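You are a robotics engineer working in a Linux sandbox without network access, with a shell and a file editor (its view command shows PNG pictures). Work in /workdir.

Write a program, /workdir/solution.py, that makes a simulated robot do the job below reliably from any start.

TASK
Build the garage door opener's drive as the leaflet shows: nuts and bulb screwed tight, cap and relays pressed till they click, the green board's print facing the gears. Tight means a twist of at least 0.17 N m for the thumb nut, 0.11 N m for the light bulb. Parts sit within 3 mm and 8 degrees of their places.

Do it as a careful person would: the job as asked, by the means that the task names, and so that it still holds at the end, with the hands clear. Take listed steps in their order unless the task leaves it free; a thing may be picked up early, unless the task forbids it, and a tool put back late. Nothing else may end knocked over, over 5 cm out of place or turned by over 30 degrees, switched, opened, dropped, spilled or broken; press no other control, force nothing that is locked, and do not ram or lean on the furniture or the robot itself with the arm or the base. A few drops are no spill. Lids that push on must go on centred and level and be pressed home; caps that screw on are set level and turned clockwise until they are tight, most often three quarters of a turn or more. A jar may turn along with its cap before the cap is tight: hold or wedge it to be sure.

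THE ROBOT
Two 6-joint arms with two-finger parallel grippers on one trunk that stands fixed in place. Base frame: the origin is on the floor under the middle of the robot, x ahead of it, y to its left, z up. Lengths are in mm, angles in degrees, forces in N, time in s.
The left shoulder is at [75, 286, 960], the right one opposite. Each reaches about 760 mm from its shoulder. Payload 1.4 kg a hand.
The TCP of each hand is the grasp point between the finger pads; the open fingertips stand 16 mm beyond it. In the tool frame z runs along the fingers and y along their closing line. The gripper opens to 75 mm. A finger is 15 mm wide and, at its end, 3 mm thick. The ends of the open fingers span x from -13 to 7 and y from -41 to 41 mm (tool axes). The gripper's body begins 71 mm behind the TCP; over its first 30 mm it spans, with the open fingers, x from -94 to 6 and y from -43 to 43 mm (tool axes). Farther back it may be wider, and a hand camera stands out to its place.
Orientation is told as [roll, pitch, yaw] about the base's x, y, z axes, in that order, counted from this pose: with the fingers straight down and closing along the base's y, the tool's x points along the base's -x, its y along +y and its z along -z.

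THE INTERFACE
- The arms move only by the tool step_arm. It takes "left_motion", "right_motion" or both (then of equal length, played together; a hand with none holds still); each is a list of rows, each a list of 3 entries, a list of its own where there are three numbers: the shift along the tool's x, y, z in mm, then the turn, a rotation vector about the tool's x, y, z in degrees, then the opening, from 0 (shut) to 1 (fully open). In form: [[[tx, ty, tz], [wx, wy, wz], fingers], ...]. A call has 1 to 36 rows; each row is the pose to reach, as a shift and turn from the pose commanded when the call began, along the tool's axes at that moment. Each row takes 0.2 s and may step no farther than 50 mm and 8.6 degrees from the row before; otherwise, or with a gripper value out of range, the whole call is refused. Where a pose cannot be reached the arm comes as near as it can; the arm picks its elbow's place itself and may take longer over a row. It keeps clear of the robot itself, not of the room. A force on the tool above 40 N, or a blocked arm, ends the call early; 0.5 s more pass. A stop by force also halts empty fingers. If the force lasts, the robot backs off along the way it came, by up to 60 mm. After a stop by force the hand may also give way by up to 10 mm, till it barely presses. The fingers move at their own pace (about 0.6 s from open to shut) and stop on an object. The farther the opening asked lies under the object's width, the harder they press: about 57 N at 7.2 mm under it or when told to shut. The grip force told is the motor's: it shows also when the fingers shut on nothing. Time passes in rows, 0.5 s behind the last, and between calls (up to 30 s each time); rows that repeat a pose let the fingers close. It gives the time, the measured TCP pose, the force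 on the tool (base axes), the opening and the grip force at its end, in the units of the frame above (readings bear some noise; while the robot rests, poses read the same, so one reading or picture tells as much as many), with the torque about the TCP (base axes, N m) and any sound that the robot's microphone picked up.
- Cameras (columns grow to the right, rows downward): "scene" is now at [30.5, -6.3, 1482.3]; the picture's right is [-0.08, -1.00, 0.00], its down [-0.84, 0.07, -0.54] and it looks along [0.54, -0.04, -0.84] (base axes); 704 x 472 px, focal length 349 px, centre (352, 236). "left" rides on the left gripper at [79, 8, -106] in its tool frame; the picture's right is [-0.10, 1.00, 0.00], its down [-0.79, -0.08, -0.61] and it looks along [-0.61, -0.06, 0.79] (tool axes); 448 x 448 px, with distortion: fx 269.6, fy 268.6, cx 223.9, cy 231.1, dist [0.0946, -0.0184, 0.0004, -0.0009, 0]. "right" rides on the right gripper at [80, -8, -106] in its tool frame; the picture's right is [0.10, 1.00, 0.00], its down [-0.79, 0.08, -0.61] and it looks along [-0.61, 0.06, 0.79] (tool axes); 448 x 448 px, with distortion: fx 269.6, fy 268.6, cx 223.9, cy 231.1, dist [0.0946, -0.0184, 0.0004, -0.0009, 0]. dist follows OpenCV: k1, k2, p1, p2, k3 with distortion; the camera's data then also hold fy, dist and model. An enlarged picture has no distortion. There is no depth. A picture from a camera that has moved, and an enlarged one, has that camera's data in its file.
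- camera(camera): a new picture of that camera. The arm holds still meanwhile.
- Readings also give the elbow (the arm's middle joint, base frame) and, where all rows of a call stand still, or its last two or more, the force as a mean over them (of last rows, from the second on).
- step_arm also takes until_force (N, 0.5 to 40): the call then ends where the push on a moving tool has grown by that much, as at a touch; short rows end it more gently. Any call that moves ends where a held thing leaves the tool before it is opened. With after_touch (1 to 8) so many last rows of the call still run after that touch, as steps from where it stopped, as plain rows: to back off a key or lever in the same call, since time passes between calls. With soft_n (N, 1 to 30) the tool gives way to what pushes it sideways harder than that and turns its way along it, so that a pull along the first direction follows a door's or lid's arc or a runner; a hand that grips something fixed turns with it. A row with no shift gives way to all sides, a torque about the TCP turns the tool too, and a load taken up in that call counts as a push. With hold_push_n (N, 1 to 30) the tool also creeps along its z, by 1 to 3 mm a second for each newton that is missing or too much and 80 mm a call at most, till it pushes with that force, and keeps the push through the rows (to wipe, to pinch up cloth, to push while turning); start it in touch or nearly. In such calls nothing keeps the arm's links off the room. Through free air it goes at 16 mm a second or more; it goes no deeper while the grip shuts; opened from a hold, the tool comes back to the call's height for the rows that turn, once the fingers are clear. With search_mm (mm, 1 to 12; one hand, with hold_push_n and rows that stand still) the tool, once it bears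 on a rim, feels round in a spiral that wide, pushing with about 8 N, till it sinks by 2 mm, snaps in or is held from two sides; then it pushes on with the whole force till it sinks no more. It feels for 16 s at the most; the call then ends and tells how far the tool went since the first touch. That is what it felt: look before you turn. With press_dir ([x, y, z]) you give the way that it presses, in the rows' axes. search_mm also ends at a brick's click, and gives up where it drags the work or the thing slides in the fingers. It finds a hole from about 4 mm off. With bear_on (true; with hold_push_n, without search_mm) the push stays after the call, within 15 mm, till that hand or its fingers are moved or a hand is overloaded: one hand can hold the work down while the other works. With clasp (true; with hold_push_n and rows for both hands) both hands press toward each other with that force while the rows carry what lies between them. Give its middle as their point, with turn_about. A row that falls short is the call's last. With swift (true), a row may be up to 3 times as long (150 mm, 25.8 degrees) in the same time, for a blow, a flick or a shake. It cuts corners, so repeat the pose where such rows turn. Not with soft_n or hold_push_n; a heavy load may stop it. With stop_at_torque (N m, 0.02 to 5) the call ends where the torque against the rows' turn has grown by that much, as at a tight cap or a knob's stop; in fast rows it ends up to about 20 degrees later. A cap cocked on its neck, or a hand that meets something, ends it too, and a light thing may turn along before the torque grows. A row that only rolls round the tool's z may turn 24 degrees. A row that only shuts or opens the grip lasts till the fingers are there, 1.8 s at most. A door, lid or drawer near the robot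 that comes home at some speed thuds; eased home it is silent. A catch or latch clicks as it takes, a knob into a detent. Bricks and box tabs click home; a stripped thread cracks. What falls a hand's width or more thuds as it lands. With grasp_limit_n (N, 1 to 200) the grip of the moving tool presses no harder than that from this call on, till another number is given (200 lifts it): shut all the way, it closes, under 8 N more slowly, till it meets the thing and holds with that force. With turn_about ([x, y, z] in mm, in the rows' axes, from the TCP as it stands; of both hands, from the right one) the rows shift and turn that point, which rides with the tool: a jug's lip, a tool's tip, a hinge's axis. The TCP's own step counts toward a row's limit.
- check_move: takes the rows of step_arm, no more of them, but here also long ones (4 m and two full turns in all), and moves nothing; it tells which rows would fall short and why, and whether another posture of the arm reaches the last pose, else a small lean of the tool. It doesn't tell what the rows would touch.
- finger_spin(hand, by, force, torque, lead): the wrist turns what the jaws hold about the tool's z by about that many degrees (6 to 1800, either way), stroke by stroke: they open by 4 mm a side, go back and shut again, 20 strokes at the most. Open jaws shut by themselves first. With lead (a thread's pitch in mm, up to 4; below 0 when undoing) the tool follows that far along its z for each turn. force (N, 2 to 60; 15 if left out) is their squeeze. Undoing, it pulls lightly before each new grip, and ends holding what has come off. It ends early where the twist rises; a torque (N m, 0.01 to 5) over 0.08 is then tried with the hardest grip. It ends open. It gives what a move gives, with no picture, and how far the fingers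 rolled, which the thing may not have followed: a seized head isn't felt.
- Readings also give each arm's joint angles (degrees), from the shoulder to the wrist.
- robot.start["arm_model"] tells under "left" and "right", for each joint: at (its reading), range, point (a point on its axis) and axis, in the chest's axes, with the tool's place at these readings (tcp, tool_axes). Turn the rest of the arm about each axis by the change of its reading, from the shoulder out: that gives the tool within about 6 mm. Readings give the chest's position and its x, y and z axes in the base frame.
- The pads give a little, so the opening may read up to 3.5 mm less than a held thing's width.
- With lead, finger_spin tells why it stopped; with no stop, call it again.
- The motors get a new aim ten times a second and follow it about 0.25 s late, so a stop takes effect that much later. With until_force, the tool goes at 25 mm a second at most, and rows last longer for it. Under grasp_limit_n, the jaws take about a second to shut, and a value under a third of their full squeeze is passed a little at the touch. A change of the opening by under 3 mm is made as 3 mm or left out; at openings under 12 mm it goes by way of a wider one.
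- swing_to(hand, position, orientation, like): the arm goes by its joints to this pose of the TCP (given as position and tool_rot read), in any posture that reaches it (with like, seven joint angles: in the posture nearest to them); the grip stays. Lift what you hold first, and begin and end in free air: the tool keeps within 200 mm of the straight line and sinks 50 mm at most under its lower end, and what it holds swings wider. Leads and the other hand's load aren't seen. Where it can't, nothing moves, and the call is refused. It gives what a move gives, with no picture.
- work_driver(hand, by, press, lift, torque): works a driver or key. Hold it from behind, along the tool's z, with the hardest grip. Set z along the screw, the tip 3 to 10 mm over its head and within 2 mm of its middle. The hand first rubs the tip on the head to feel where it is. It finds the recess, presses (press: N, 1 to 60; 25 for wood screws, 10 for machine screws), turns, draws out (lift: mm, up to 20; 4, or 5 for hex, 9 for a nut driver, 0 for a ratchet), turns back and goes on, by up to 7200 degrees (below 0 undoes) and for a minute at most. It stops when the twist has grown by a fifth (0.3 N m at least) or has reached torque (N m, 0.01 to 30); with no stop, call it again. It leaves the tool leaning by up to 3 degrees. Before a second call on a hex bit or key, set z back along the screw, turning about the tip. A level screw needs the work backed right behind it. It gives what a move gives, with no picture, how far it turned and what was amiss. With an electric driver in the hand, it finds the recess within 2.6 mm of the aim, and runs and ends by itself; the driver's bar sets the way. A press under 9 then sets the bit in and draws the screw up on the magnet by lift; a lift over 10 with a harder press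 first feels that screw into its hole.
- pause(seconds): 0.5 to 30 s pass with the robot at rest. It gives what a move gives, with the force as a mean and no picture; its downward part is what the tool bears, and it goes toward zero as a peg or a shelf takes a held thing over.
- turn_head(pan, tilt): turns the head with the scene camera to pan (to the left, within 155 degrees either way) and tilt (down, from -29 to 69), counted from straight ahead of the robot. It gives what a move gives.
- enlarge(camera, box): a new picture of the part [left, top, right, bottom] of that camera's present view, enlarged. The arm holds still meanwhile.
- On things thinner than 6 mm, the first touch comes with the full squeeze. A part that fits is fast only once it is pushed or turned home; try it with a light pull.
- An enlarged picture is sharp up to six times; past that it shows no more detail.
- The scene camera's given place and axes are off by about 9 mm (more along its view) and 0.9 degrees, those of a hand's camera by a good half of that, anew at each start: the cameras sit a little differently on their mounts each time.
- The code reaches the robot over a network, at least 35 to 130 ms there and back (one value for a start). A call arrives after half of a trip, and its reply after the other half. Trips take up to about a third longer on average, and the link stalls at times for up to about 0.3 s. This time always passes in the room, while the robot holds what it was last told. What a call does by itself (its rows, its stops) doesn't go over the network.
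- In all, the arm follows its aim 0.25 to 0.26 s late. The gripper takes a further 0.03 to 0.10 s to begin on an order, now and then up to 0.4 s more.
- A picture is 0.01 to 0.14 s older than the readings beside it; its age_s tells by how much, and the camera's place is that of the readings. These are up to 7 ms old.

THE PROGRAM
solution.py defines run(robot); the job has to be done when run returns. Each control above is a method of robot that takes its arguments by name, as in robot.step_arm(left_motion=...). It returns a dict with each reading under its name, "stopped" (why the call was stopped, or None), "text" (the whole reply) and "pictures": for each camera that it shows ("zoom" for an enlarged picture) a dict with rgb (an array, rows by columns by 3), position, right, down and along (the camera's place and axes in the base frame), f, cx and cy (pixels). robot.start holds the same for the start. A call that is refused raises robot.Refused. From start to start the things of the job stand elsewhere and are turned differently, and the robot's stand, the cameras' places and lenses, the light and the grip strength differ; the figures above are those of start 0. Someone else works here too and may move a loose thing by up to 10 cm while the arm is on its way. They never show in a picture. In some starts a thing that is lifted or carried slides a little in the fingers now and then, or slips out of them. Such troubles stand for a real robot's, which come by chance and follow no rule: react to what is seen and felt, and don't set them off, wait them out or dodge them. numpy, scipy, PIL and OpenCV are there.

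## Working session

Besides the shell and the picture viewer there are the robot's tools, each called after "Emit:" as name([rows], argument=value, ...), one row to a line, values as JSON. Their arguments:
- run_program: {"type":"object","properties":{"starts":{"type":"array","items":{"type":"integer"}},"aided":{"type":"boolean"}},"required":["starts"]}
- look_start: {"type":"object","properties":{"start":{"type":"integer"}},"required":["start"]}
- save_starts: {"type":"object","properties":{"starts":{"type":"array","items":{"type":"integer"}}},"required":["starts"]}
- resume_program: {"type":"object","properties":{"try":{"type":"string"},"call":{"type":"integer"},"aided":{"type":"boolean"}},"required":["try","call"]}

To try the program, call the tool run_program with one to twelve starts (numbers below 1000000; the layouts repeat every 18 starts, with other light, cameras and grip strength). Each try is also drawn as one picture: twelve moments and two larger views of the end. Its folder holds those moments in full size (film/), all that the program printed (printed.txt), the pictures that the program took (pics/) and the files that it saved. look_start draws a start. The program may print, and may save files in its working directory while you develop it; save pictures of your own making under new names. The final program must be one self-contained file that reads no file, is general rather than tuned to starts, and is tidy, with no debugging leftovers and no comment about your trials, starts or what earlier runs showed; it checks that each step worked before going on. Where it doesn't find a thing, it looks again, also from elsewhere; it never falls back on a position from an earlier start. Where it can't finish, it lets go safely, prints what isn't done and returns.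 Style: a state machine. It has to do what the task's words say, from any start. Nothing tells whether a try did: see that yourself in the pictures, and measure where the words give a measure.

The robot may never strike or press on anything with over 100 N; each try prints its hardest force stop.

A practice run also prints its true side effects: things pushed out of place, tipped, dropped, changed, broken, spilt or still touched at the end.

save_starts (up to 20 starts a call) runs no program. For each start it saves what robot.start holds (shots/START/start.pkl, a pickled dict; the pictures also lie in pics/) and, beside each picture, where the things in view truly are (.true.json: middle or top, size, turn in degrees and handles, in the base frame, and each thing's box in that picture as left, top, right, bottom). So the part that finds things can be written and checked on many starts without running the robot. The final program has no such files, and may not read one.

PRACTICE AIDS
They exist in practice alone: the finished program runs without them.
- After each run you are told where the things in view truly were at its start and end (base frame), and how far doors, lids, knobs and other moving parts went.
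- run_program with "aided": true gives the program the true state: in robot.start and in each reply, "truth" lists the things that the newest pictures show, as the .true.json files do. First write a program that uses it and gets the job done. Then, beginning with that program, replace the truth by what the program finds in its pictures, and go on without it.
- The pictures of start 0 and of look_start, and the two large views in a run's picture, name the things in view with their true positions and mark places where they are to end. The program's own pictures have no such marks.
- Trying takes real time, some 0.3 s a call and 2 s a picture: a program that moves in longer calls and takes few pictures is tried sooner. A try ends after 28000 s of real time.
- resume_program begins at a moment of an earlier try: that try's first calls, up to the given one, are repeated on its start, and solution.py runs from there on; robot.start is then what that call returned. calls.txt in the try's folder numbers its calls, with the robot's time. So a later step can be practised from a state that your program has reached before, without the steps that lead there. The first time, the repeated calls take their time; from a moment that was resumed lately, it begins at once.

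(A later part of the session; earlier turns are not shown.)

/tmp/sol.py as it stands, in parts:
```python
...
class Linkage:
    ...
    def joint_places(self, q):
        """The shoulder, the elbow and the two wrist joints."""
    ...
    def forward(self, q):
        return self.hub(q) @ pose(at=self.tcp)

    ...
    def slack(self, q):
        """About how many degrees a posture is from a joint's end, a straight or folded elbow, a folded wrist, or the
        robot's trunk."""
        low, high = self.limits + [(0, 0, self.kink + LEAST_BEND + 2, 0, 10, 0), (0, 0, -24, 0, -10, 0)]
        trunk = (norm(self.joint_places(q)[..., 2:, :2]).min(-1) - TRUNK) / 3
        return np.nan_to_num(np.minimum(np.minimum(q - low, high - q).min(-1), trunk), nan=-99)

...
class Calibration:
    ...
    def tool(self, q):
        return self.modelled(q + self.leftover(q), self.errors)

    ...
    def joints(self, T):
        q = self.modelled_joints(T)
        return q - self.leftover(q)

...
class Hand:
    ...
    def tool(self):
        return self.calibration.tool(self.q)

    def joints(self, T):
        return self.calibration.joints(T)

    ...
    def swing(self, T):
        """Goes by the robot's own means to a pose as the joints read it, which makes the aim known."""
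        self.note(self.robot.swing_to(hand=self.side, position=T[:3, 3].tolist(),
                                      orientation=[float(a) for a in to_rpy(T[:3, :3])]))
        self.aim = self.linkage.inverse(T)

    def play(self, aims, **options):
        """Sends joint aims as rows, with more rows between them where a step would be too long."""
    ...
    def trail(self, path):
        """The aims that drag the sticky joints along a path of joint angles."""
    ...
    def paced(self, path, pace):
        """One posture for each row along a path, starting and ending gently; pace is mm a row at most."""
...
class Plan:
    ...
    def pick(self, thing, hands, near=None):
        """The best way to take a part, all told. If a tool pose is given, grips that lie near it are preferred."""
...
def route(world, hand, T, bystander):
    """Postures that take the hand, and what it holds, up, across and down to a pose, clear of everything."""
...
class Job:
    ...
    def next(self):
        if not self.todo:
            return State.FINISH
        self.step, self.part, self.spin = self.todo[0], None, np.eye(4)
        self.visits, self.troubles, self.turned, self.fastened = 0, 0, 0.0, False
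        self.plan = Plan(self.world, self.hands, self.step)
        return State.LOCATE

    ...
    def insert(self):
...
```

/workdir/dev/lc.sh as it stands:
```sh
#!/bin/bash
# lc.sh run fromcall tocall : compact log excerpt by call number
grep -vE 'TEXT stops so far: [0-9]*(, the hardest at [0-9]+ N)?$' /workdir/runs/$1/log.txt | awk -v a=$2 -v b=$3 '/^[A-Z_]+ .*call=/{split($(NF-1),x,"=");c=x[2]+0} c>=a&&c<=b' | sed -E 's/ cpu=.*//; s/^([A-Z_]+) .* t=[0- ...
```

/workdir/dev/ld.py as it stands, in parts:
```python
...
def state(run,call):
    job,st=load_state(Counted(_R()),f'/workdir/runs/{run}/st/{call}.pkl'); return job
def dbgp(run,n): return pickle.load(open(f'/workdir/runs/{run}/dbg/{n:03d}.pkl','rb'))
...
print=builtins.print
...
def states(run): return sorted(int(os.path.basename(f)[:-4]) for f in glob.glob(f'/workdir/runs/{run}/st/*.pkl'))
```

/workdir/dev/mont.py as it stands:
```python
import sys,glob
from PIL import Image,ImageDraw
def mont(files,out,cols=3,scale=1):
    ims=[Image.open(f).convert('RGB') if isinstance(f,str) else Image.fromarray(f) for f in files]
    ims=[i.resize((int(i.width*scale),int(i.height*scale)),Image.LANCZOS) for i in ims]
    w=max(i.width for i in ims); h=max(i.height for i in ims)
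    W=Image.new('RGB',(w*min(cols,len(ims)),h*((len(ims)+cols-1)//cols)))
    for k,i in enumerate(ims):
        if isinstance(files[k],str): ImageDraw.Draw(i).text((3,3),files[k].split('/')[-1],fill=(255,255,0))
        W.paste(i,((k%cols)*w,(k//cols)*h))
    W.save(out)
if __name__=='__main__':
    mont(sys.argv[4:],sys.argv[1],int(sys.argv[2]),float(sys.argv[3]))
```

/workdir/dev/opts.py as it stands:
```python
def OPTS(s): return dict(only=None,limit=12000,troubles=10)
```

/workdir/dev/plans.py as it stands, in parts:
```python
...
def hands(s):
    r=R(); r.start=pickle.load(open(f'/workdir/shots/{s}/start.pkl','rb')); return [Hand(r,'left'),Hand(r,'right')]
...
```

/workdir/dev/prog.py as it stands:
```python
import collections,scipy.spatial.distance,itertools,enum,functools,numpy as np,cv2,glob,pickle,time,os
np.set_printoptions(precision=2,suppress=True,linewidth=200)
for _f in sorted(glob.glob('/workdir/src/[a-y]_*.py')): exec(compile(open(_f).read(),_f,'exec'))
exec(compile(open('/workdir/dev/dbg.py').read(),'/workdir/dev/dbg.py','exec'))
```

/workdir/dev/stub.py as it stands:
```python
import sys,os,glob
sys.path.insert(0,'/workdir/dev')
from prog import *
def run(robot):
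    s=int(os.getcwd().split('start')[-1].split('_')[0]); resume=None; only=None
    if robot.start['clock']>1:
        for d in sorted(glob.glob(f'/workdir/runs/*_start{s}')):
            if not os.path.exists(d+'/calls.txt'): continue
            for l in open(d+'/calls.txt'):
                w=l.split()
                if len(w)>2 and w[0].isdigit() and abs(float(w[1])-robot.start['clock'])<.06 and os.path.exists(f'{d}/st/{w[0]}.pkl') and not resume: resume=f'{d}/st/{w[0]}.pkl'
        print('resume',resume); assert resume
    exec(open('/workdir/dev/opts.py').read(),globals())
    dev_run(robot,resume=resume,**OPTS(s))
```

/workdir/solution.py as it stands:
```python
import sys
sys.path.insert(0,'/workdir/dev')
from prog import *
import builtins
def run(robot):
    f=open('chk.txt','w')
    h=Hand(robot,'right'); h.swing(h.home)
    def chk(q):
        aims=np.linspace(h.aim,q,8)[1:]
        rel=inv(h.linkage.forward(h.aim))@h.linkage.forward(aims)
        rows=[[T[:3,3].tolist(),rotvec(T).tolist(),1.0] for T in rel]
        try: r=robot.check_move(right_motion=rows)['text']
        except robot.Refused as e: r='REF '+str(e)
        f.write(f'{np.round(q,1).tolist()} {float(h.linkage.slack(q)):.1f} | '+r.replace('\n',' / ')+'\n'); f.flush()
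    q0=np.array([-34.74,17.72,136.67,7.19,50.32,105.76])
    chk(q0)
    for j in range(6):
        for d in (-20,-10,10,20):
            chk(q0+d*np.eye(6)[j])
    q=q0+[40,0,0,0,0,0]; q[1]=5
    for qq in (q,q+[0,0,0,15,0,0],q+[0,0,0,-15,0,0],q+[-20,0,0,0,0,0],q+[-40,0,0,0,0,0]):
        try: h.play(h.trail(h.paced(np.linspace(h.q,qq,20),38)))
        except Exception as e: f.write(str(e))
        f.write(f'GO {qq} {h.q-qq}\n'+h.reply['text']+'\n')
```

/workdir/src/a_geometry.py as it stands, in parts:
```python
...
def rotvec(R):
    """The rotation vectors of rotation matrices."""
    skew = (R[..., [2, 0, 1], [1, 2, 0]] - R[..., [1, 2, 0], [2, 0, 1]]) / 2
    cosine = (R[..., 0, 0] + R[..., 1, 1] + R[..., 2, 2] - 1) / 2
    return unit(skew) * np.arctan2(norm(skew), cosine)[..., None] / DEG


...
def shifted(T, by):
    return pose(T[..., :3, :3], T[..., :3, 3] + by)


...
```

```bash
cd /workdir; cp dev/stub.py solution.py; cut -c1-420 runs/024_start60/chk.txt | grep -v '^left\|^chest\|^head'
```

```text
[-34.7, 17.7, 136.7, 7.2, 50.3, 105.8] 12.2 | every row is in reach
[-54.7, 17.7, 136.7, 7.2, 50.3, 105.8] 7.7 | right hand would fall short: row 7 (row 7: joint 6 at its end (1 is at the shoulder); short by 28.0 mm and 103.0 degrees; another posture of the arm reaches the last pose)
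[-44.7, 17.7, 136.7, 7.2, 50.3, 105.8] 12.2 | right hand would fall short: row 7 (row 7: joint 6 at its end (1 is at the shoulder); short by 26.0 mm and 102.0 degrees; another posture of the arm reaches the last pose)
[-24.7, 17.7, 136.7, 7.2, 50.3, 105.8] 12.2 | every row is in reach
[-14.7, 17.7, 136.7, 7.2, 50.3, 105.8] 12.2 | every row is in reach
[-34.7, -2.3, 136.7, 7.2, 50.3, 105.8] 12.2 | every row is in reach
[-34.7, 7.7, 136.7, 7.2, 50.3, 105.8] 12.2 | every row is in reach
[-34.7, 27.7, 136.7, 7.2, 50.3, 105.8] 12.2 | every row is in reach
[-34.7, 37.7, 136.7, 7.2, 50.3, 105.8] 12.2 | right hand would fall short: row 7 (row 7: joint 6 at its end (1 is at the shoulder); short by 19.0 mm and 95.0 degrees; another posture of the arm reaches the last pose)
[-34.7, 17.7, 116.7, 7.2, 50.3, 105.8] 12.2 | every row is in reach
[-34.7, 17.7, 126.7, 7.2, 50.3, 105.8] 12.2 | every row is in reach
[-34.7, 17.7, 146.7, 7.2, 50.3, 105.8] 4.3 | every row is in reach
[-34.7, 17.7, 156.7, 7.2, 50.3, 105.8] -5.7 | right hand would fall short: row 7 (row 7: joint 3, 6 at its end (1 is at the shoulder); short by 11.0 mm and 84.0 degrees; another posture of the arm reaches the last pose)
[-34.7, 17.7, 136.7, -12.8, 50.3, 105.8] 12.2 | every row is in reach
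[-34.7, 17.7, 136.7, -2.8, 50.3, 105.8] 12.2 | every row is in reach
[-34.7, 17.7, 136.7, 17.2, 50.3, 105.8] 12.2 | every row is in reach
[-34.7, 17.7, 136.7, 27.2, 50.3, 105.8] 12.2 | right hand would fall short: row 7 (row 7: joint 6 at its end (1 is at the shoulder); short by 18.0 mm and 95.0 degrees; another posture of the arm reaches the last pose)
[-34.7, 17.7, 136.7, 7.2, 30.3, 105.8] 12.2 | every row is in reach
[-34.7, 17.7, 136.7, 7.2, 40.3, 105.8] 12.2 | every row is in reach
[-34.7, 17.7, 136.7, 7.2, 60.3, 105.8] 12.2 | every row is in reach
[-34.7, 17.7, 136.7, 7.2, 70.3, 105.8] 12.2 | every row is in reach
[-34.7, 17.7, 136.7, 7.2, 50.3, 85.8] 14.3 | every row is in reach
[-34.7, 17.7, 136.7, 7.2, 50.3, 95.8] 14.3 | every row is in reach
[-34.7, 17.7, 136.7, 7.2, 50.3, 115.8] 2.2 | right hand would fall short: row 7 (row 7: joint 6 at its end (1 is at the shoulder); short by 22.0 mm and 95.0 degrees; another posture of the arm reaches the last pose)
[-34.7, 17.7, 136.7, 7.2, 50.3, 125.8] -7.8 | right hand would fall short: row 7 (row 7: joint 6 at its end (1 is at the shoulder); short by 22.0 mm and 87.0 degrees; no clear posture reaches the last pose from here; it does with the tool turned by [-12.0, -6.0, -6.0] degrees about the base axes)
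GO [  5.26   5.   136.67   7.19  50.32 105.76] [-0.02  0.38 -0.26  0.51  0.3  -0.45]
clock: 9.3
right_position: [388.8, -469.1, 922.1]
right_tool_rot: [-27.4, 41.4, 78.4]
right_contact_force: [-0.3, -0.7, 1.9]
right_torque: [0.04, -0.01, 0.01]
right_finger_gap: 74.9
right_gripper_force: 0.1
right_joint angles: [-5.3, 5.5, 0.0, 136.4, 7.6, 129.4, -105.4]
right_elbow: [105.0, -304.0, 1223.0]
right joints allow a turn about the tool's z of: [230.0, -10.0]
GO [  5.26   5.   136.67  22.19  50.32 105.76] [-0.01 -0.23  0.2  -0.    0.17  0.15]
clock: 11.2
right_position: [347.8, -465.5, 903.2]
right_tool_rot: [-7.7, 41.6, 91.9]
right_contact_force: [0.6, -0.1, -1.6]
right_torque: [0.04, -0.03, -0.03]
right_finger_gap: 74.9
right_gripper_force: 0.1
right_joint angles: [-5.2, 4.9, 0.0, 136.7, 22.3, 129.5, -105.8]
right_elbow: [101.9, -304.1, 1222.9]
right joints allow a turn about the tool's z of: [240.0, -10.0]
GO [  5.26   5.   136.67  -7.81  50.32 105.76] [-0.04 -0.14  0.02  0.78  0.2  -0.3 ]
clock: 13.4
right_position: [421.1, -472.1, 953.9]
right_tool_rot: [-46.4, 38.3, 66.2]
right_contact_force: [-4.0, -0.7, -0.2]
right_torque: [0.03, 0.0, 0.05]
right_finger_gap: 74.9
right_gripper_force: 0.1
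right_joint angles: [-5.2, 5.0, 0.0, 136.6, -7.0, 129.5, -105.4]
right_elbow: [103.0, -304.0, 1222.8]
right joints allow a turn about the tool's z of: [230.0, -10.0]
GO [-14.74   5.   136.67   7.19  50.32 105.76] [-0.11  0.56 -0.56 -0.13 -0.47 -0.15]
clock: 15.4
right_position: [429.5, -346.6, 925.5]
right_tool_rot: [-28.3, 42.1, 97.7]
right_contact_force: [0.2, -0.3, 1.1]
right_torque: [-0.01, -0.04, 0.01]
right_finger_gap: 74.9
right_gripper_force: 0.0
right_joint angles: [14.8, 5.6, 0.0, 136.1, 7.0, 130.2, -105.6]
right_elbow: [104.1, -288.1, 1223.0]
right joints allow a turn about the tool's z of: [230.0, -10.0]
GO [-34.74   5.   136.67   7.19  50.32 105.76] [-0.06 -0.21  0.06  0.56 -0.2  -0.23]
clock: 17.4
right_position: [419.5, -219.9, 924.8]
right_tool_rot: [-27.6, 41.9, 118.2]
right_contact_force: [-0.5, -0.7, -0.8]
right_torque: [0.01, 0.02, -0.03]
right_finger_gap: 74.9
right_gripper_force: 0.0
right_joint angles: [34.8, 4.8, 0.0, 136.7, 7.7, 129.8, -105.5]
right_elbow: [94.1, -276.0, 1223.1]
right joints allow a turn about the tool's z of: [230.0, -10.0]
```

```bash
cd /workdir/dev; export OMP_NUM_THREADS=1; ls ../runs/023_start60/pics | grep -E '^0?84[3-7]'; cat > /tmp/a.py <<'E'
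from ld import *
job=state('023_start60',836)
job.next()
w=job.world
p=[t for t in w.loose if t.kind is job.kind][0]
d=dbgp('023_start60',166); k=job.kind
for X in (d['X'],d['X']@k.flip):
  p.X=X
  pk=job.plan.pick(p,job.hands)
  h=pk.hand
  for lift in (0,32,65):
        T=shifted(p.X@pk.G,lift*EZ)
        q=h.joints(T); print(p.middle,h.side,pk.cost,q,h.linkage.slack(q),h.linkage.joint_places(q)[1:].round().tolist(), T[:3,3], T[:3,2],T[:3,0])
print(w.table,w.chassis.X[:3,3], h.calibration.errors)
E
PYTHONPATH=$PYTHONPATH:. python /tmp/a.py
```

```text
843_zoom.json
843_zoom.png
846_zoom.json
846_zoom.png
847_zoom.json
847_zoom.png
[ 434.81 -249.23  732.94] right 6.752069995530373 [-34.62  31.99 137.94  -8.12  50.41 105.59] 12.414791451784993 [[192.0, -209.0, 1184.0], [276.0, -151.0, 953.0], [295.0, -138.0, 883.0]] [ 424.87 -240.26  740.18] [ 0.48 -0.43 -0.77] [ 0.57 -0.51  0.64]
[ 434.81 -249.23  732.94] right 6.752069995530373 [-34.53  24.66 137.77  -0.7   50.42 105.7 ] 12.298704521837863 [[168.0, -226.0, 1200.0], [276.0, -152.0, 985.0], [295.0, -139.0, 914.0]] [ 424.87 -240.26  772.18] [ 0.48 -0.43 -0.77] [ 0.57 -0.51  0.64]
[ 434.81 -249.23  732.94] right 6.752069995530373 [-34.44  17.76 136.51   7.39  50.44 105.82] 12.179549725504643 [[143.0, -243.0, 1212.0], [276.0, -152.0, 1017.0], [295.0, -139.0, 947.0]] [ 424.87 -240.26  805.18] [ 0.48 -0.43 -0.77] [ 0.57 -0.51  0.64]
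[ 434.81 -249.23  732.94] right 16.879727949823483 [  6.1   70.06  59.3   77.21 110.85 -30.28] 10.793393054222875 [[327.0, -329.0, 1050.0], [553.0, -353.0, 941.0], [520.0, -349.0, 875.0]] [ 444.78 -258.2   740.13] [-0.48  0.43 -0.76] [-0.57  0.51  0.64]
[ 434.81 -249.23  732.94] right 16.879727949823483 [  6.1   66.1   59.55  80.91 110.85 -30.29] 7.089302661836015 [[320.0, -328.0, 1067.0], [553.0, -353.0, 973.0], [520.0, -349.0, 907.0]] [ 444.78 -258.2   772.13] [-0.48  0.43 -0.76] [-0.57  0.51  0.64]
[ 434.81 -249.23  732.94] right 16.879727949823483 [  6.09  62.67  58.49  85.4  110.85 -30.29] 2.5986444394814185 [[313.0, -327.0, 1081.0], [553.0, -353.0, 1006.0], [520.0, -349.0, 940.0]] [ 444.78 -258.2   805.13] [-0.48  0.43 -0.76] [-0.57  0.51  0.64]
710.8271753414477 [544.63 -11.65 710.83] [ -0.7    2.39  -1.35   7.89   1.61   0.53  35.83  -8.47 -28.42  -0.05  -1.33  -2.16   0.53  -1.    -0.09  -0.06  -0.08]
```

View /workdir/runs/023_start60/film/09_1473s.png

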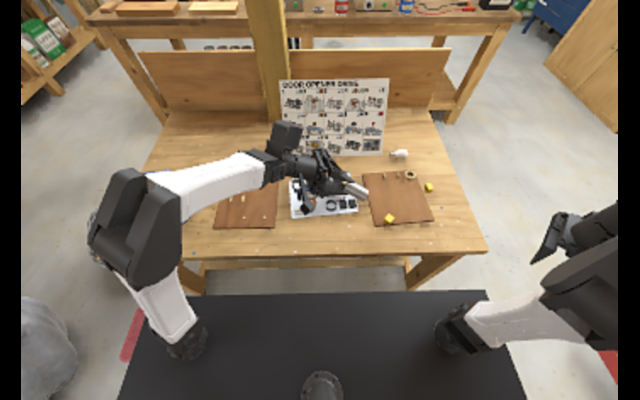

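```bash
cd /workdir/dev; export OMP_NUM_THREADS=1; cat > /tmp/a.py <<'E'
from ld import *
np.set_printoptions(precision=1,suppress=True,linewidth=200)
job=state('023_start60',836)
job.next()
w=job.world
p=[t for t in w.loose if t.kind is job.kind][0]
d=dbgp('023_start60',166); k=job.kind
p.X=d['X']
pk=job.plan.pick(p,job.hands)
h=pk.hand
h.q=h.joints(d['tool']); h.aim=h.q.copy()
L=job.hands[0]; L.q=L.joints(L.home)
path=route(w,h,shifted(p.X@pk.G,65*EZ),L)
A=h.trail(h.paced(path,38))
for q in A: print(q,h.linkage.slack(q), h.tool[:3,3]*0+h.calibration.tool(q)[:3,3])
E
PYTHONPATH=$PYTHONPATH:. python /tmp/a.py; sed -n 838,850p ../runs/023_start60/calls.txt;  sed -n 848,872p ../runs/023_start60/calls.txt | tr '\n' ';'
```

```text
[-13.5  11.7 128.2   8.1  71.  -30.5] 22.789780745503606 [ 438.  -252.1  800.6]
[-14.1  12.2 128.5   8.   70.4 -26.6] 22.54506245548012 [ 434.6 -253.5  797.3]
[-15.   12.5 128.8   7.9  69.5 -20.7] 22.1783931740749 [ 430.9 -255.4  795.3]
[-15.9  12.8 129.2   7.8  68.6 -14.8] 21.81223485091229 [ 427.3 -257.5  793.6]
[-16.8  13.1 129.6   7.7  67.7  -9. ] 21.44653183674481 [ 423.9 -259.8  792.2]
[-17.7  13.3 129.9   7.7  66.8  -3.1] 21.081300417692034 [ 421.1 -262.   791.3]
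[-18.6  13.6 130.3   7.7  65.9   2.8] 20.716487452748424 [ 418.7 -264.2  790.8]
[-19.5  13.9 130.6   7.6  65.    8.6] 20.352108067437058 [ 416.8 -266.2  790.6]
[-20.4  14.1 131.    7.6  64.1  14.4] 19.98811158385351 [ 415.3 -268.   790.8]
[-21.3  14.4 131.4   7.6  63.3  20.3] 19.624508802087547 [ 414.3 -269.5  791.2]
[-22.2  14.7 131.7   7.5  62.4  26.1] 19.26125524713916 [ 413.8 -270.7  791.9]
[-23.1  15.  132.1   7.5  61.5  31.9] 18.898355694167947 [ 413.6 -271.5  792.8]
[-24.   15.2 132.5   7.5  60.6  37.8] 18.535772410330225 [ 413.7 -271.9  793.8]
[-24.9  15.5 132.8   7.4  59.7  43.6] 18.173503858097632 [ 414.1 -271.9  794.9]
[-25.8  15.8 133.2   7.4  58.8  49.4] 17.81151909338047 [ 414.8 -271.3  796.1]
[-26.7  16.  133.6   7.4  57.9  55.2] 17.449810414479742 [ 415.7 -270.3  797.3]
[-27.6  16.3 133.9   7.3  57.   61. ] 17.088353314969197 [ 416.7 -268.7  798.5]
[-28.5  16.6 134.3   7.3  56.2  66.8] 16.72713444915621 [ 417.9 -266.7  799.6]
[-29.4  16.9 134.6   7.3  55.3  72.6] 16.366135049544454 [ 419.  -264.1  800.6]
[-30.3  17.1 135.    7.2  54.4  78.4] 16.00533696868885 [ 420.1 -261.   801.4]
[-31.2  17.4 135.4   7.2  53.5  84.2] 15.644726181515068 [ 421.2 -257.5  802. ]
[-32.1  17.7 135.7   7.2  52.6  89.9] 15.28428085381239 [ 422.1 -253.6  802.4]
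[-33.   17.9 136.1   7.1  51.8  95.7] 14.923990458089435 [ 422.9 -249.2  802.5]
[-33.7  18.2 136.4   7.1  51.  100.3] 14.635854475347685 [ 423.3 -245.5  802.3]
[-34.2  18.3 136.6   7.1  50.5 103.6] 14.375721508809917 [ 423.5 -242.7  802.1]
[-34.5  18.4 136.7   7.1  50.3 105.6] 12.449542532407648 [ 423.5 -241.   802. ]
[-34.6  18.4 136.7   7.1  50.2 106.1] 11.871694833545817 [ 423.6 -240.5  801.9]
838 1496.3 s enlarge
839 1496.5 s enlarge
840 1496.7 s enlarge
841 1509.7 s step_arm
842 1513.6 s step_arm
843 1513.8 s enlarge
844 1516.0 s step_arm
845 1519.5 s step_arm
846 1520.4 s swing_to
847 1524.3 s step_arm
848 1524.4 s enlarge
849 1524.6 s enlarge
850 1524.8 s enlarge
848 1524.4 s enlarge;849 1524.6 s enlarge;850 1524.8 s enlarge;851 1527.4 s step_arm;852 1531.3 s step_arm;853 1531.4 s enlarge;854 1533.5 s step_arm;855 1537.0 s step_arm;856 1537.9 s swing_to;857 1541.8 s step_arm;858 1542.0 s enlarge;859 1542.1 s enlarge;860 1542.3 s enlarge;861 1544.9 s step_arm;862 1548.8 s step_arm;863 1548.9 s enlarge;864 1551.0 s step_arm;865 1554.5 s step_arm;866 1555.4 s swing_to;867 1559.3 s step_arm;868 1559.4 s enlarge;869 1559.5 s enlarge;870 1559.8 s enlarge;871 1562.3 s step_arm;872 1566.2 s step_arm;
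```

```bash
cd /workdir; cat > solution.py <<'E'
import sys
sys.path.insert(0,'/workdir/dev')
from prog import *
import builtins
def run(robot):
    f=open('chk.txt','w')
    h=Hand(robot,'right'); h.swing(h.home)
    def chk(q):
        aims=np.linspace(h.aim,q,8)[1:]
        rel=inv(h.linkage.forward(h.aim))@h.linkage.forward(aims)
        rows=[[T[:3,3].tolist(),rotvec(T).tolist(),1.0] for T in rel]
        try: r=robot.check_move(right_motion=rows)['text']
        except robot.Refused as e: r='REF '+str(e)
        f.write(f'{np.round(q,1).tolist()} {float(h.linkage.slack(q)):.1f} | '+r.replace('\n',' / ')+'\n'); f.flush()
    def go(qq,txt=False):
        try: h.play(h.trail(h.paced(np.linspace(h.q,qq,20),38)))
        except Exception as e: f.write(str(e))
        f.write(f'GO {np.round(qq,1).tolist()} {np.round(h.q-qq,1).tolist()} {h.reply["right_contact_force"]}\n'+(h.reply['text']+'\n' if txt else '')); f.flush()
    q0=np.array([6.09,45,58.49,85.4,110.85,-30.29])
    chk(q0); go(q0,True)
    for j5 in (90,110,70,130,50):
        for j6 in (-110,-80,-55,-30,0,30,55,80,110):
            q=q0.copy(); q[3:]=60,j5,j6; go(q); q[3]=86; chk(q); go(q)
            if abs(h.q-q).max()>1.5: q[3]=60; go(q)
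E
```

```text
(no output)
```

Emit:
run_program(starts=[60])

```text
start 60: the program ran to its end; ended at 316 s after 184 calls; force stops 0; side effects: none; picture: runs/025_start60/film.png
truly, at the start (base frame, mm): opener chassis middle [542.0, -19.0, 788.0], turned -84.0 degrees; flanged bushing middle [438.0, 165.0, 760.0], turned -94.0 degrees; flanged bushing middle [482.0, 326.0, 760.0], turned -48.0 degrees; drive shaft middle [614.0, 337.0, 804.0], turned -90.0 degrees; drive gear middle [530.0, 199.0, 766.0], turned -90.0 degrees; limit gear middle [417.0, 360.0, 763.0], turned 108.0 degrees; long spacer middle [614.0, 265.0, 787.0], turned -90.0 degrees; long spacer middle [614.0, 193.0, 787.0], turned -90.0 degrees; bearing plate middle [530.0, 305.0, 763.0], turned -90.0 degrees; chain sprocket middle [429.0, -401.0, 760.0], turned -168.0 degrees; start capacitor middle [710.0, -259.0, 757.0], turned -85.0 degrees; logic board middle [616.0, -296.0, 780.0], turned -85.0 degrees; thumb nut middle [432.0, -190.0, 750.0], turned 74.0 degrees; thumb nut middle [544.0, -234.0, 759.0], turned 56.0 degrees; shaft cap middle [487.0, -228.0, 759.0], turned -74.0 degrees; motor relay middle [427.0, -252.0, 762.0], turned 148.0 degrees
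truly, at the end (base frame, mm): opener chassis middle [542.0, -19.0, 788.0], turned -84.0 degrees; flanged bushing middle [438.0, 165.0, 760.0], turned -94.0 degrees; flanged bushing middle [482.0, 326.0, 760.0], turned -48.0 degrees; drive shaft middle [614.0, 337.0, 804.0], turned -90.0 degrees; drive gear middle [530.0, 199.0, 766.0], turned -90.0 degrees; limit gear middle [417.0, 360.0, 763.0], turned 108.0 degrees; long spacer middle [614.0, 265.0, 787.0], turned -90.0 degrees; long spacer middle [614.0, 193.0, 787.0], turned -90.0 degrees; bearing plate middle [530.0, 305.0, 763.0], turned -90.0 degrees; chain sprocket middle [429.0, -401.0, 760.0], turned -168.0 degrees; start capacitor middle [710.0, -259.0, 757.0], turned -85.0 degrees; logic board middle [616.0, -296.0, 780.0], turned -85.0 degrees; thumb nut middle [432.0, -190.0, 750.0], turned 74.0 degrees; thumb nut middle [544.0, -234.0, 759.0], turned 56.0 degrees; shaft cap middle [487.0, -228.0, 759.0], turned -74.0 degrees; motor relay middle [427.0, -252.0, 762.0], turned 148.0 degrees
```

```bash
cd /workdir; cp dev/stub.py solution.py; cut -c1-250 runs/025_start60/chk.txt | grep -v '^left\|^chest\|^head' | head -14;  cut -c1-250 runs/025_start60/chk.txt | grep  '86.0' | grep -v 'every row' | awk '{print}' | cut -c1-200 | head -70
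```

```text
[6.1, 45.0, 58.5, 85.4, 110.8, -30.3] 2.6 | every row is in reach
GO [6.1, 45.0, 58.5, 85.4, 110.8, -30.3] [-0.1, -0.3, 0.8, -7.8, -0.3, -0.2] [-7.4, 0.7, -2.0]
clock: 4.6
right_position: [480.3, -264.0, 925.8]
right_tool_rot: [17.1, 11.7, -35.0]
right_contact_force: [-7.4, 0.7, -2.0]
right_torque: [-0.1, -0.6, 0.04]
right_finger_gap: 74.9
right_gripper_force: 0.1
right_joint angles: [-6.0, 44.9, 0.0, 59.0, 77.8, 69.4, 30.5]
right_elbow: [265.0, -321.0, 1147.0]
right joints allow a turn about the tool's z of: [90.0, -150.0]
GO [6.1, 45.0, 58.5, 60.0, 90.0, -110.0] [0.2, 0.2, -0.1, -0.2, -0.0, 0.2] [2.2, -0.2, 0.1]
[6.1, 45.0, 58.5, 86.0, 90.0, -110.0] 2.0 | every row is in reach
GO [6.1, 45.0, 58.5, 86.0, 90.0, -110.0] [-0.1, 0.1, 0.2, -8.1, -0.0, -0.1] [2.7, -1.1, -2.2]
GO [6.1, 45.0, 58.5, 86.0, 90.0, -80.0] [0.0, 0.1, 0.2, -8.2, 0.0, 0.0] [0.5, 0.9, -1.2]
GO [6.1, 45.0, 58.5, 86.0, 90.0, -55.0] [-0.2, -0.1, 0.5, -8.3, -0.0, 0.0] [1.7, 0.5, -1.3]
GO [6.1, 45.0, 58.5, 86.0, 90.0, -30.0] [0.1, 0.0, 0.4, -8.5, -0.1, 0.3] [-7.2, 0.5, -4.3]
GO [6.1, 45.0, 58.5, 86.0, 90.0, 0.0] [-0.2, -0.1, -0.2, -8.2, -0.0, 0.2] [5.4, -0.9, -0.8]
GO [6.1, 45.0, 58.5, 86.0, 90.0, 30.0] [0.2, 0.0, 0.3, -8.5, 0.1, 0.0] [-6.0, 1.1, -3.0]
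GO [6.1, 45.0, 58.5, 86.0, 90.0, 55.0] [-0.2, -0.1, 0.2, -8.1, 0.1, 0.1] [0.7, -0.4, -2.5]
GO [6.1, 45.0, 58.5, 86.0, 90.0, 80.0] [0.1, 0.1, -0.3, -8.4, 0.1, 0.1] [-4.1, 0.5, -3.1]
GO [6.1, 45.0, 58.5, 86.0, 90.0, 110.0] [-0.1, 0.0, -0.3, -8.3, -0.2, 0.2] [-0.9, -0.1, -2.3]
GO [6.1, 45.0, 58.5, 86.0, 110.0, -110.0] [-0.1, 0.2, -0.3, -8.3, -0.1, -0.1] [-2.7, 1.1, -2.4]
GO [6.1, 45.0, 58.5, 86.0, 110.0, -80.0] [-0.2, 0.1, 0.1, -7.9, -0.1, 0.3] [0.1, 0.3, -2.7]
GO [6.1, 45.0, 58.5, 86.0, 110.0, -55.0] [0.2, -0.0, 0.3, -8.1, -0.1, -0.1] [-2.2, 1.6, -4.0]
GO [6.1, 45.0, 58.5, 86.0, 110.0, -30.0] [-0.2, 0.2, -0.2, -8.2, -0.3, -0.0] [-2.7, 0.7, -3.2]
GO [6.1, 45.0, 58.5, 86.0, 110.0, 0.0] [0.1, -0.1, 0.4, -8.3, -0.0, 0.3] [-3.7, 1.6, -2.7]
GO [6.1, 45.0, 58.5, 86.0, 110.0, 30.0] [0.0, -0.2, 0.2, -8.0, -0.0, -0.3] [-6.8, 1.3, -3.9]
GO [6.1, 45.0, 58.5, 86.0, 110.0, 55.0] [-0.1, 0.4, -0.2, -8.1, -0.0, 0.0] [0.5, 0.5, -1.4]
GO [6.1, 45.0, 58.5, 86.0, 110.0, 80.0] [0.1, 0.0, 0.5, -8.2, -0.0, -0.1] [0.3, 0.2, -1.4]
GO [6.1, 45.0, 58.5, 86.0, 110.0, 110.0] [-0.1, 0.1, -0.0, -8.2, -0.0, 0.2] [-1.3, 0.7, -2.4]
GO [6.1, 45.0, 58.5, 86.0, 70.0, -110.0] [0.1, 0.1, 0.2, -8.5, 0.0, 0.1] [-0.4, 0.0, -2.0]
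GO [6.1, 45.0, 58.5, 86.0, 70.0, -80.0] [-0.1, -0.3, -0.0, -8.5, 0.0, 0.1] [1.9, -0.1, -3.1]
GO [6.1, 45.0, 58.5, 86.0, 70.0, -55.0] [0.1, -0.0, 0.2, -8.3, -0.1, 0.1] [0.6, -0.3, -2.3]
GO [6.1, 45.0, 58.5, 86.0, 70.0, -30.0] [-0.1, 0.3, 0.0, -8.5, 0.1, 0.2] [-6.2, -0.4, -3.1]
GO [6.1, 45.0, 58.5, 86.0, 70.0, 0.0] [-0.1, 0.1, 0.1, -8.5, -0.1, 0.0] [-0.7, -0.6, -2.1]
GO [6.1, 45.0, 58.5, 86.0, 70.0, 30.0] [0.1, 0.1, -0.1, -8.5, -0.2, 0.2] [3.3, 0.3, 0.1]
GO [6.1, 45.0, 58.5, 86.0, 70.0, 55.0] [-0.2, -0.2, 0.8, -8.3, -0.0, 0.1] [-5.0, -0.6, -3.5]
GO [6.1, 45.0, 58.5, 86.0, 70.0, 80.0] [0.1, -0.3, 0.3, -8.3, -0.0, 0.3] [-6.4, -0.1, -3.9]
GO [6.1, 45.0, 58.5, 86.0, 70.0, 110.0] [0.1, -0.3, 0.3, -8.4, -0.2, 0.2] [2.6, -1.3, -0.6]
GO [6.1, 45.0, 58.5, 86.0, 130.0, -110.0] [-0.1, 0.0, -0.3, -7.9, -0.3, -0.1] [3.1, -0.1, -2.2]
GO [6.1, 45.0, 58.5, 86.0, 130.0, -80.0] [0.2, 0.2, -0.2, -8.1, -0.0, 0.3] [-9.6, 3.4, -4.4]
GO [6.1, 45.0, 58.5, 86.0, 130.0, -55.0] [-0.2, -0.2, 0.4, -7.8, -0.2, -0.0] [-0.3, 0.8, -3.1]
GO [6.1, 45.0, 58.5, 86.0, 130.0, -30.0] [-0.1, -0.2, 0.1, -7.8, -0.1, 0.1] [6.2, -0.8, -0.5]
GO [6.1, 45.0, 58.5, 86.0, 130.0, 0.0] [-0.2, -0.5, 1.0, -7.9, -0.1, -0.1] [-3.2, 2.0, -2.5]
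GO [6.1, 45.0, 58.5, 86.0, 130.0, 30.0] [0.1, -0.1, 0.2, -8.1, -0.2, 0.0] [-3.3, 2.4, -3.4]
GO [6.1, 45.0, 58.5, 86.0, 130.0, 55.0] [-0.2, 0.1, 0.5, -8.1, -0.1, -0.1] [-1.2, 1.2, -2.3]
GO [6.1, 45.0, 58.5, 86.0, 130.0, 80.0] [0.1, -0.2, 0.2, -8.2, -0.1, 0.1] [-1.2, 1.5, -2.7]
GO [6.1, 45.0, 58.5, 86.0, 130.0, 110.0] [-0.1, -0.3, 0.3, -7.8, -0.1, 0.1] [2.8, 0.1, -2.1]
GO [6.1, 45.0, 58.5, 86.0, 50.0, -110.0] [0.2, -0.3, -0.1, -8.6, 0.0, -0.5] [-4.6, -1.0, -3.9]
GO [6.1, 45.0, 58.5, 86.0, 50.0, -80.0] [-0.2, -0.1, 0.5, -8.5, -0.0, -0.1] [-1.3, -0.2, -3.3]
GO [6.1, 45.0, 58.5, 86.0, 50.0, -55.0] [0.1, 0.3, 0.0, -8.9, 0.0, -0.0] [-0.6, -1.6, -1.5]
GO [6.1, 45.0, 58.5, 86.0, 50.0, -30.0] [-0.2, -0.2, 0.4, -8.5, -0.2, 0.0] [-6.6, -1.4, -4.7]
GO [6.1, 45.0, 58.5, 86.0, 50.0, 0.0] [-0.0, 0.1, -0.2, -8.5, -0.0, 0.1] [-8.9, -1.5, -3.0]
GO [6.1, 45.0, 58.5, 86.0, 50.0, 30.0] [0.1, -0.2, -0.1, -8.8, -0.2, 0.0] [-2.7, -1.1, -3.2]
GO [6.1, 45.0, 58.5, 86.0, 50.0, 55.0] [-0.1, -0.2, -0.4, -8.5, -0.1, -0.1] [-2.9, -0.5, -2.6]
GO [6.1, 45.0, 58.5, 86.0, 50.0, 80.0] [0.1, 0.1, 0.5, -8.6, -0.1, -0.4] [-3.8, -1.3, -2.9]
GO [6.1, 45.0, 58.5, 86.0, 50.0, 110.0] [-0.1, 0.1, -0.4, -8.5, -0.0, -0.1] [-2.5, -0.9, -1.6]
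```

```bash
cd /workdir/dev; export OMP_NUM_THREADS=1; grep -n "lag r .0.3 -0.1 0.3 3.8" -B3 -A2 ../runs/02[123]*/log.txt | cut -c1-200; cat > /tmp/a.py <<'E'
from ld import *
np.set_printoptions(precision=1,suppress=True,linewidth=200)
for r in sorted(glob.glob('/workdir/runs/02[23]_*')):
    r=os.path.basename(r); s=states(r)
    import pickle
    out=[]
    for c in (s[0],s[-1]):
        class U(pickle.Unpickler):
            def persistent_load(s,p): return None
        d,_=U(open(f'/workdir/runs/{r}/st/{c}.pkl','rb')).load()
        out+=[h.calibration.errors[:6] for h in d['hands']]
    print(r,out[0][3:],out[2][3:],'|',out[1][3:],out[3][3:], '|', out[2][:3],out[3][:3])
E
PYTHONPATH=$PYTHONPATH:. python /tmp/a.py
```

```text
../runs/021_start36/log.txt-299-   aligned [6.1 2.2 25.7] [-0.6 1.6 0.0]
../runs/021_start36/log.txt-300-   lag r [0.1 0.5 0.7 1.5 0.0 0.1]
../runs/021_start36/log.txt-301-   #99 sight r 0.82 284 [0.10 0.12 -0.01] turn 0.50
../runs/021_start36/log.txt:302:   lag r [0.3 -0.1 0.3 3.8 -0.5 0.0]
../runs/021_start36/log.txt-303-   !! plate: the right arm has fallen short
../runs/021_start36/log.txt-304-RECOVER plate t=564 call=413 cpu=87
022_start46 [ 1.9 -0.8 -0.4] [ 2.2 -0.8 -0.5] | [-1.3  0.2  0.8] [-1.3  0.1  1.1] | [-0.5  0.8 -0.1] [-0.5  0.8 -0.6]
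022_start47 [ 3.   0.9 -2.4] [ 3.   1.  -2.4] | [ 0.1 -2.4 -0.4] [-0.6 -2.6 -0.2] | [-0.1  1.1  0.2] [-1.4  0.7  0.1]
022_start48 [-0.3 -0.9 -1.1] [-1.4 -0.8 -1. ] | [0.4 1.  2.3] [1.  0.9 2.8] | [-0.1  0.7  0. ] [ 0.3  1.3 -0.6]
022_start49 [ 1.   0.8 -1.1] [ 0.4  1.2 -1. ] | [1.1 1.  1.2] [0.4 1.5 1.5] | [ 0.3 -0.4  0.5] [0.3 0.3 0.7]
022_start50 [-0.3 -0.8 -1. ] [-0.8 -0.7 -1.2] | [-0.5  0.4 -0.3] [-0.6  0.6 -0.2] | [-0.6  1.1 -0.4] [-0.4  0.7 -0.2]
022_start51 [ 2.5 -2.4 -0.4] [ 1.4 -2.5 -0.4] | [-1.3  0.9  1.6] [-2.4  0.7  2.1] | [0.5 0.8 0.1] [ 1.3  1.3 -0.1]
022_start52 [ 1.9 -0.   0.3] [2.1 0.2 0.3] | [-1.8  1.2 -1.4] [-2.1  0.9 -1.2] | [-0.5  0.7  0.5] [-0.7  1.  -0.3]
022_start53 [-0.3 -0.3  0.2] [-0.7 -0.5  0.4] | [-0.9  0.8 -0.1] [-1.9  0.7  0.3] | [0.2 1.  0. ] [ 0.3  1.2 -0. ]
022_start55 [-0.1 -3.2  1.2] [ 0.  -3.4  1.3] | [-2.5 -1.2  1.2] [-3.4 -1.1  1.7] | [-1.1  1.3 -0.6] [-0.8 -0.2  0.9]
022_start63 [ 2.5 -1.  -4.8] [ 2.3 -0.9 -4.9] | [-0.4  0.8 -1.5] [-0.7  0.9 -1.1] | [-0.   1.  -0.5] [ 0.4 -0.  -0.1]
023_start54 [-1.6 -1.4  1.8] [-2.1 -1.5  1.9] | [ 0.6 -1.3  4.2] [ 0.6 -1.6  4.6] | [-0.   0.5  0.2] [-0.3  0.7 -0.3]
023_start56 [ 2.1  0.9 -0.5] [ 1.6  1.1 -0.5] | [ 3.2 -0.2  0.2] [ 3.9 -0.2  0.4] | [ 0.5  1.  -0.1] [-0.2  1.1 -0.5]
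023_start57 [ 0.8 -0.4  2.7] [-0.3 -0.5  2.9] | [ 0.7  0.4 -0.8] [ 0.9  0.3 -0.4] | [ 0.1  1.2 -0. ] [ 0.5  0.8 -0.1]
023_start58 [ 0.2 -0.2 -0.8] [ 0.5 -0.2 -0.6] | [ 2.7  1.9 -0.9] [ 4.3  2.  -0.3] | [ 0.4  0.7 -0.3] [ 1.2  1.2 -0.8]
023_start59 [-1.7 -0.1 -0.5] [-2.8  0.4 -0.7] | [ 0.3  1.1 -2.7] [ 0.3  1.1 -2.5] | [ 0.   0.5 -0.2] [ 0.2  0.5 -0.3]
023_start60 [4.1 2.5 1. ] [4.  2.9 0.9] | [6.  1.5 0.3] [8.  1.6 0.5] | [-0.6  1.  -0.2] [-0.7  2.3 -1.4]
023_start61 [-0.7  1.3 -0. ] [-0.8  1.1  0.1] | [-2.4  1.9 -3.6] [-3.2  1.6 -3.7] | [1.2 0.7 0.5] [ 1.1  1.4 -0.5]
023_start62 [-0.7  0.2 -0.1] [-1.5  0.4 -0. ] | [1.3 0.1 0.4] [1.1 0.3 0.7] | [ 0.6  0.8 -0.1] [0.2 0.6 0. ]
023_start64 [ 2.4 -1.  -0.5] [ 2.3 -0.8 -0.6] | [-1.   0.2  0.9] [-1.5  0.2  1.1] | [-0.8  0.9 -0.2] [-0.7  0.8 -0.5]
023_start66 [ 0.2 -1.  -0.9] [-1.3 -0.8 -0.9] | [0.7 0.9 2.5] [1.1 1.  3. ] | [0.1 0.3 0.1] [ 0.6  1.  -0.7]
023_start68 [-0.  -0.7 -0.9] [-0.5 -0.6 -1. ] | [-0.3  0.4 -0.5] [-1.   0.6 -0.2] | [-1.4  0.7 -0.6] [-1.4  0.1  0.2]
023_start81 [ 2.8 -0.8 -4.9] [ 2.5 -0.9 -4.9] | [-0.9  1.  -1.6] [-0.7  1.  -1. ] | [-0.1  1.  -0.6] [ 0.2  0.3 -0.2]
```

```bash
cd /workdir/runs; head -30 023_start68/log.txt | cut -c1-200; grep -n "first nut" 023_start68/log.txt | head -3; a=$(grep -m1 "LOCATE first nut" 023_start68/log.txt | sed -E 's/.*call=([0-9]+).*/\1/'); ../dev/lc.sh 023_start68 $a $((a+260)) | cut -c1-330
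```

```text
SURVEY  t=0 call=0 cpu=1
   chassis 0.79 1078.10 [0.18 0.03 -0.22 -0.03 -0.03 0.03]
   found thumb nut [0.57 0.46 0.63 0.67 0.74 0.57 0.00] [709.1 357.7 751.0]
   found thumb nut [0.46 0.62 0.67 0.65 0.58 0.57 0.00] [769.4 339.6 757.4]
CALIBRATE  t=2 call=27 cpu=39
   left fingers 0.89 [-3.1 4.4 2.4 -0.2 0.1 -0.3]
   #1 bearings l 0.80 1006 [8.7 14.4 5.6 0.1 -1.1 0.4]
   #2 bearings l 0.77 998 [0.6 1.5 -1.4 -0.1 0.4 -0.1]
   #3 bearings l 0.79 1055 [-0.2 -1.3 0.0 -0.0 -0.0 -0.2]
   #4 bearings l 0.74 412 [1.4 1.6 -1.9 0.5 0.1 -0.3]
   right fingers 0.92 [-0.3 -0.0 5.3 -0.1 -0.1 0.3]
   #5 bearings r 0.75 1015 [12.4 15.7 3.1 0.2 -0.6 1.0]
   #6 bearings r 0.68 966 [-1.8 1.9 0.7 0.1 0.2 0.1]
   #7 bearings r 0.77 1031 [-0.4 1.4 0.3 0.1 0.1 0.1]
   #8 bearings r 0.74 765 [-2.7 1.0 -1.7 0.3 0.2 0.5]
NEXT  t=84 call=49 cpu=43
LOCATE lower bushing t=84 call=49 cpu=44
   chassis 0.79 1078.10 [0.00 -0.00 -0.00 0.00 -0.00 -0.00]
STUDY lower bushing t=84 call=52 cpu=47
   #9 sight l 0.88 207 [1.4 0.0 0.1] turn 0.40
APPROACH lower bushing t=92 call=55 cpu=48
   #10 sight l 0.84 186 [-0.48 -0.48 0.49] turn 0.10
   pick left 9.86 lean 10 width 26 40 seat 9.78 tilt 0.57 [419.7 310.6 765.0]
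   #11 sight l 0.85 188 [0.46 -0.19 0.44] turn 0.00
GRASP lower bushing t=101 call=61 cpu=50
   reached [0.82 0.76 0.39]
   closed 24.20 26 [1.1 1.1 -0.4]
INSPECT lower bushing t=109 call=67 cpu=50
   #12 sight l 0.81 182 [-0.46 0.35 0.69] turn 0.20
   seat cost 9.44 6.00 held [2.2 0.1 26.8] [-0.18 0.00 -0.98]
```

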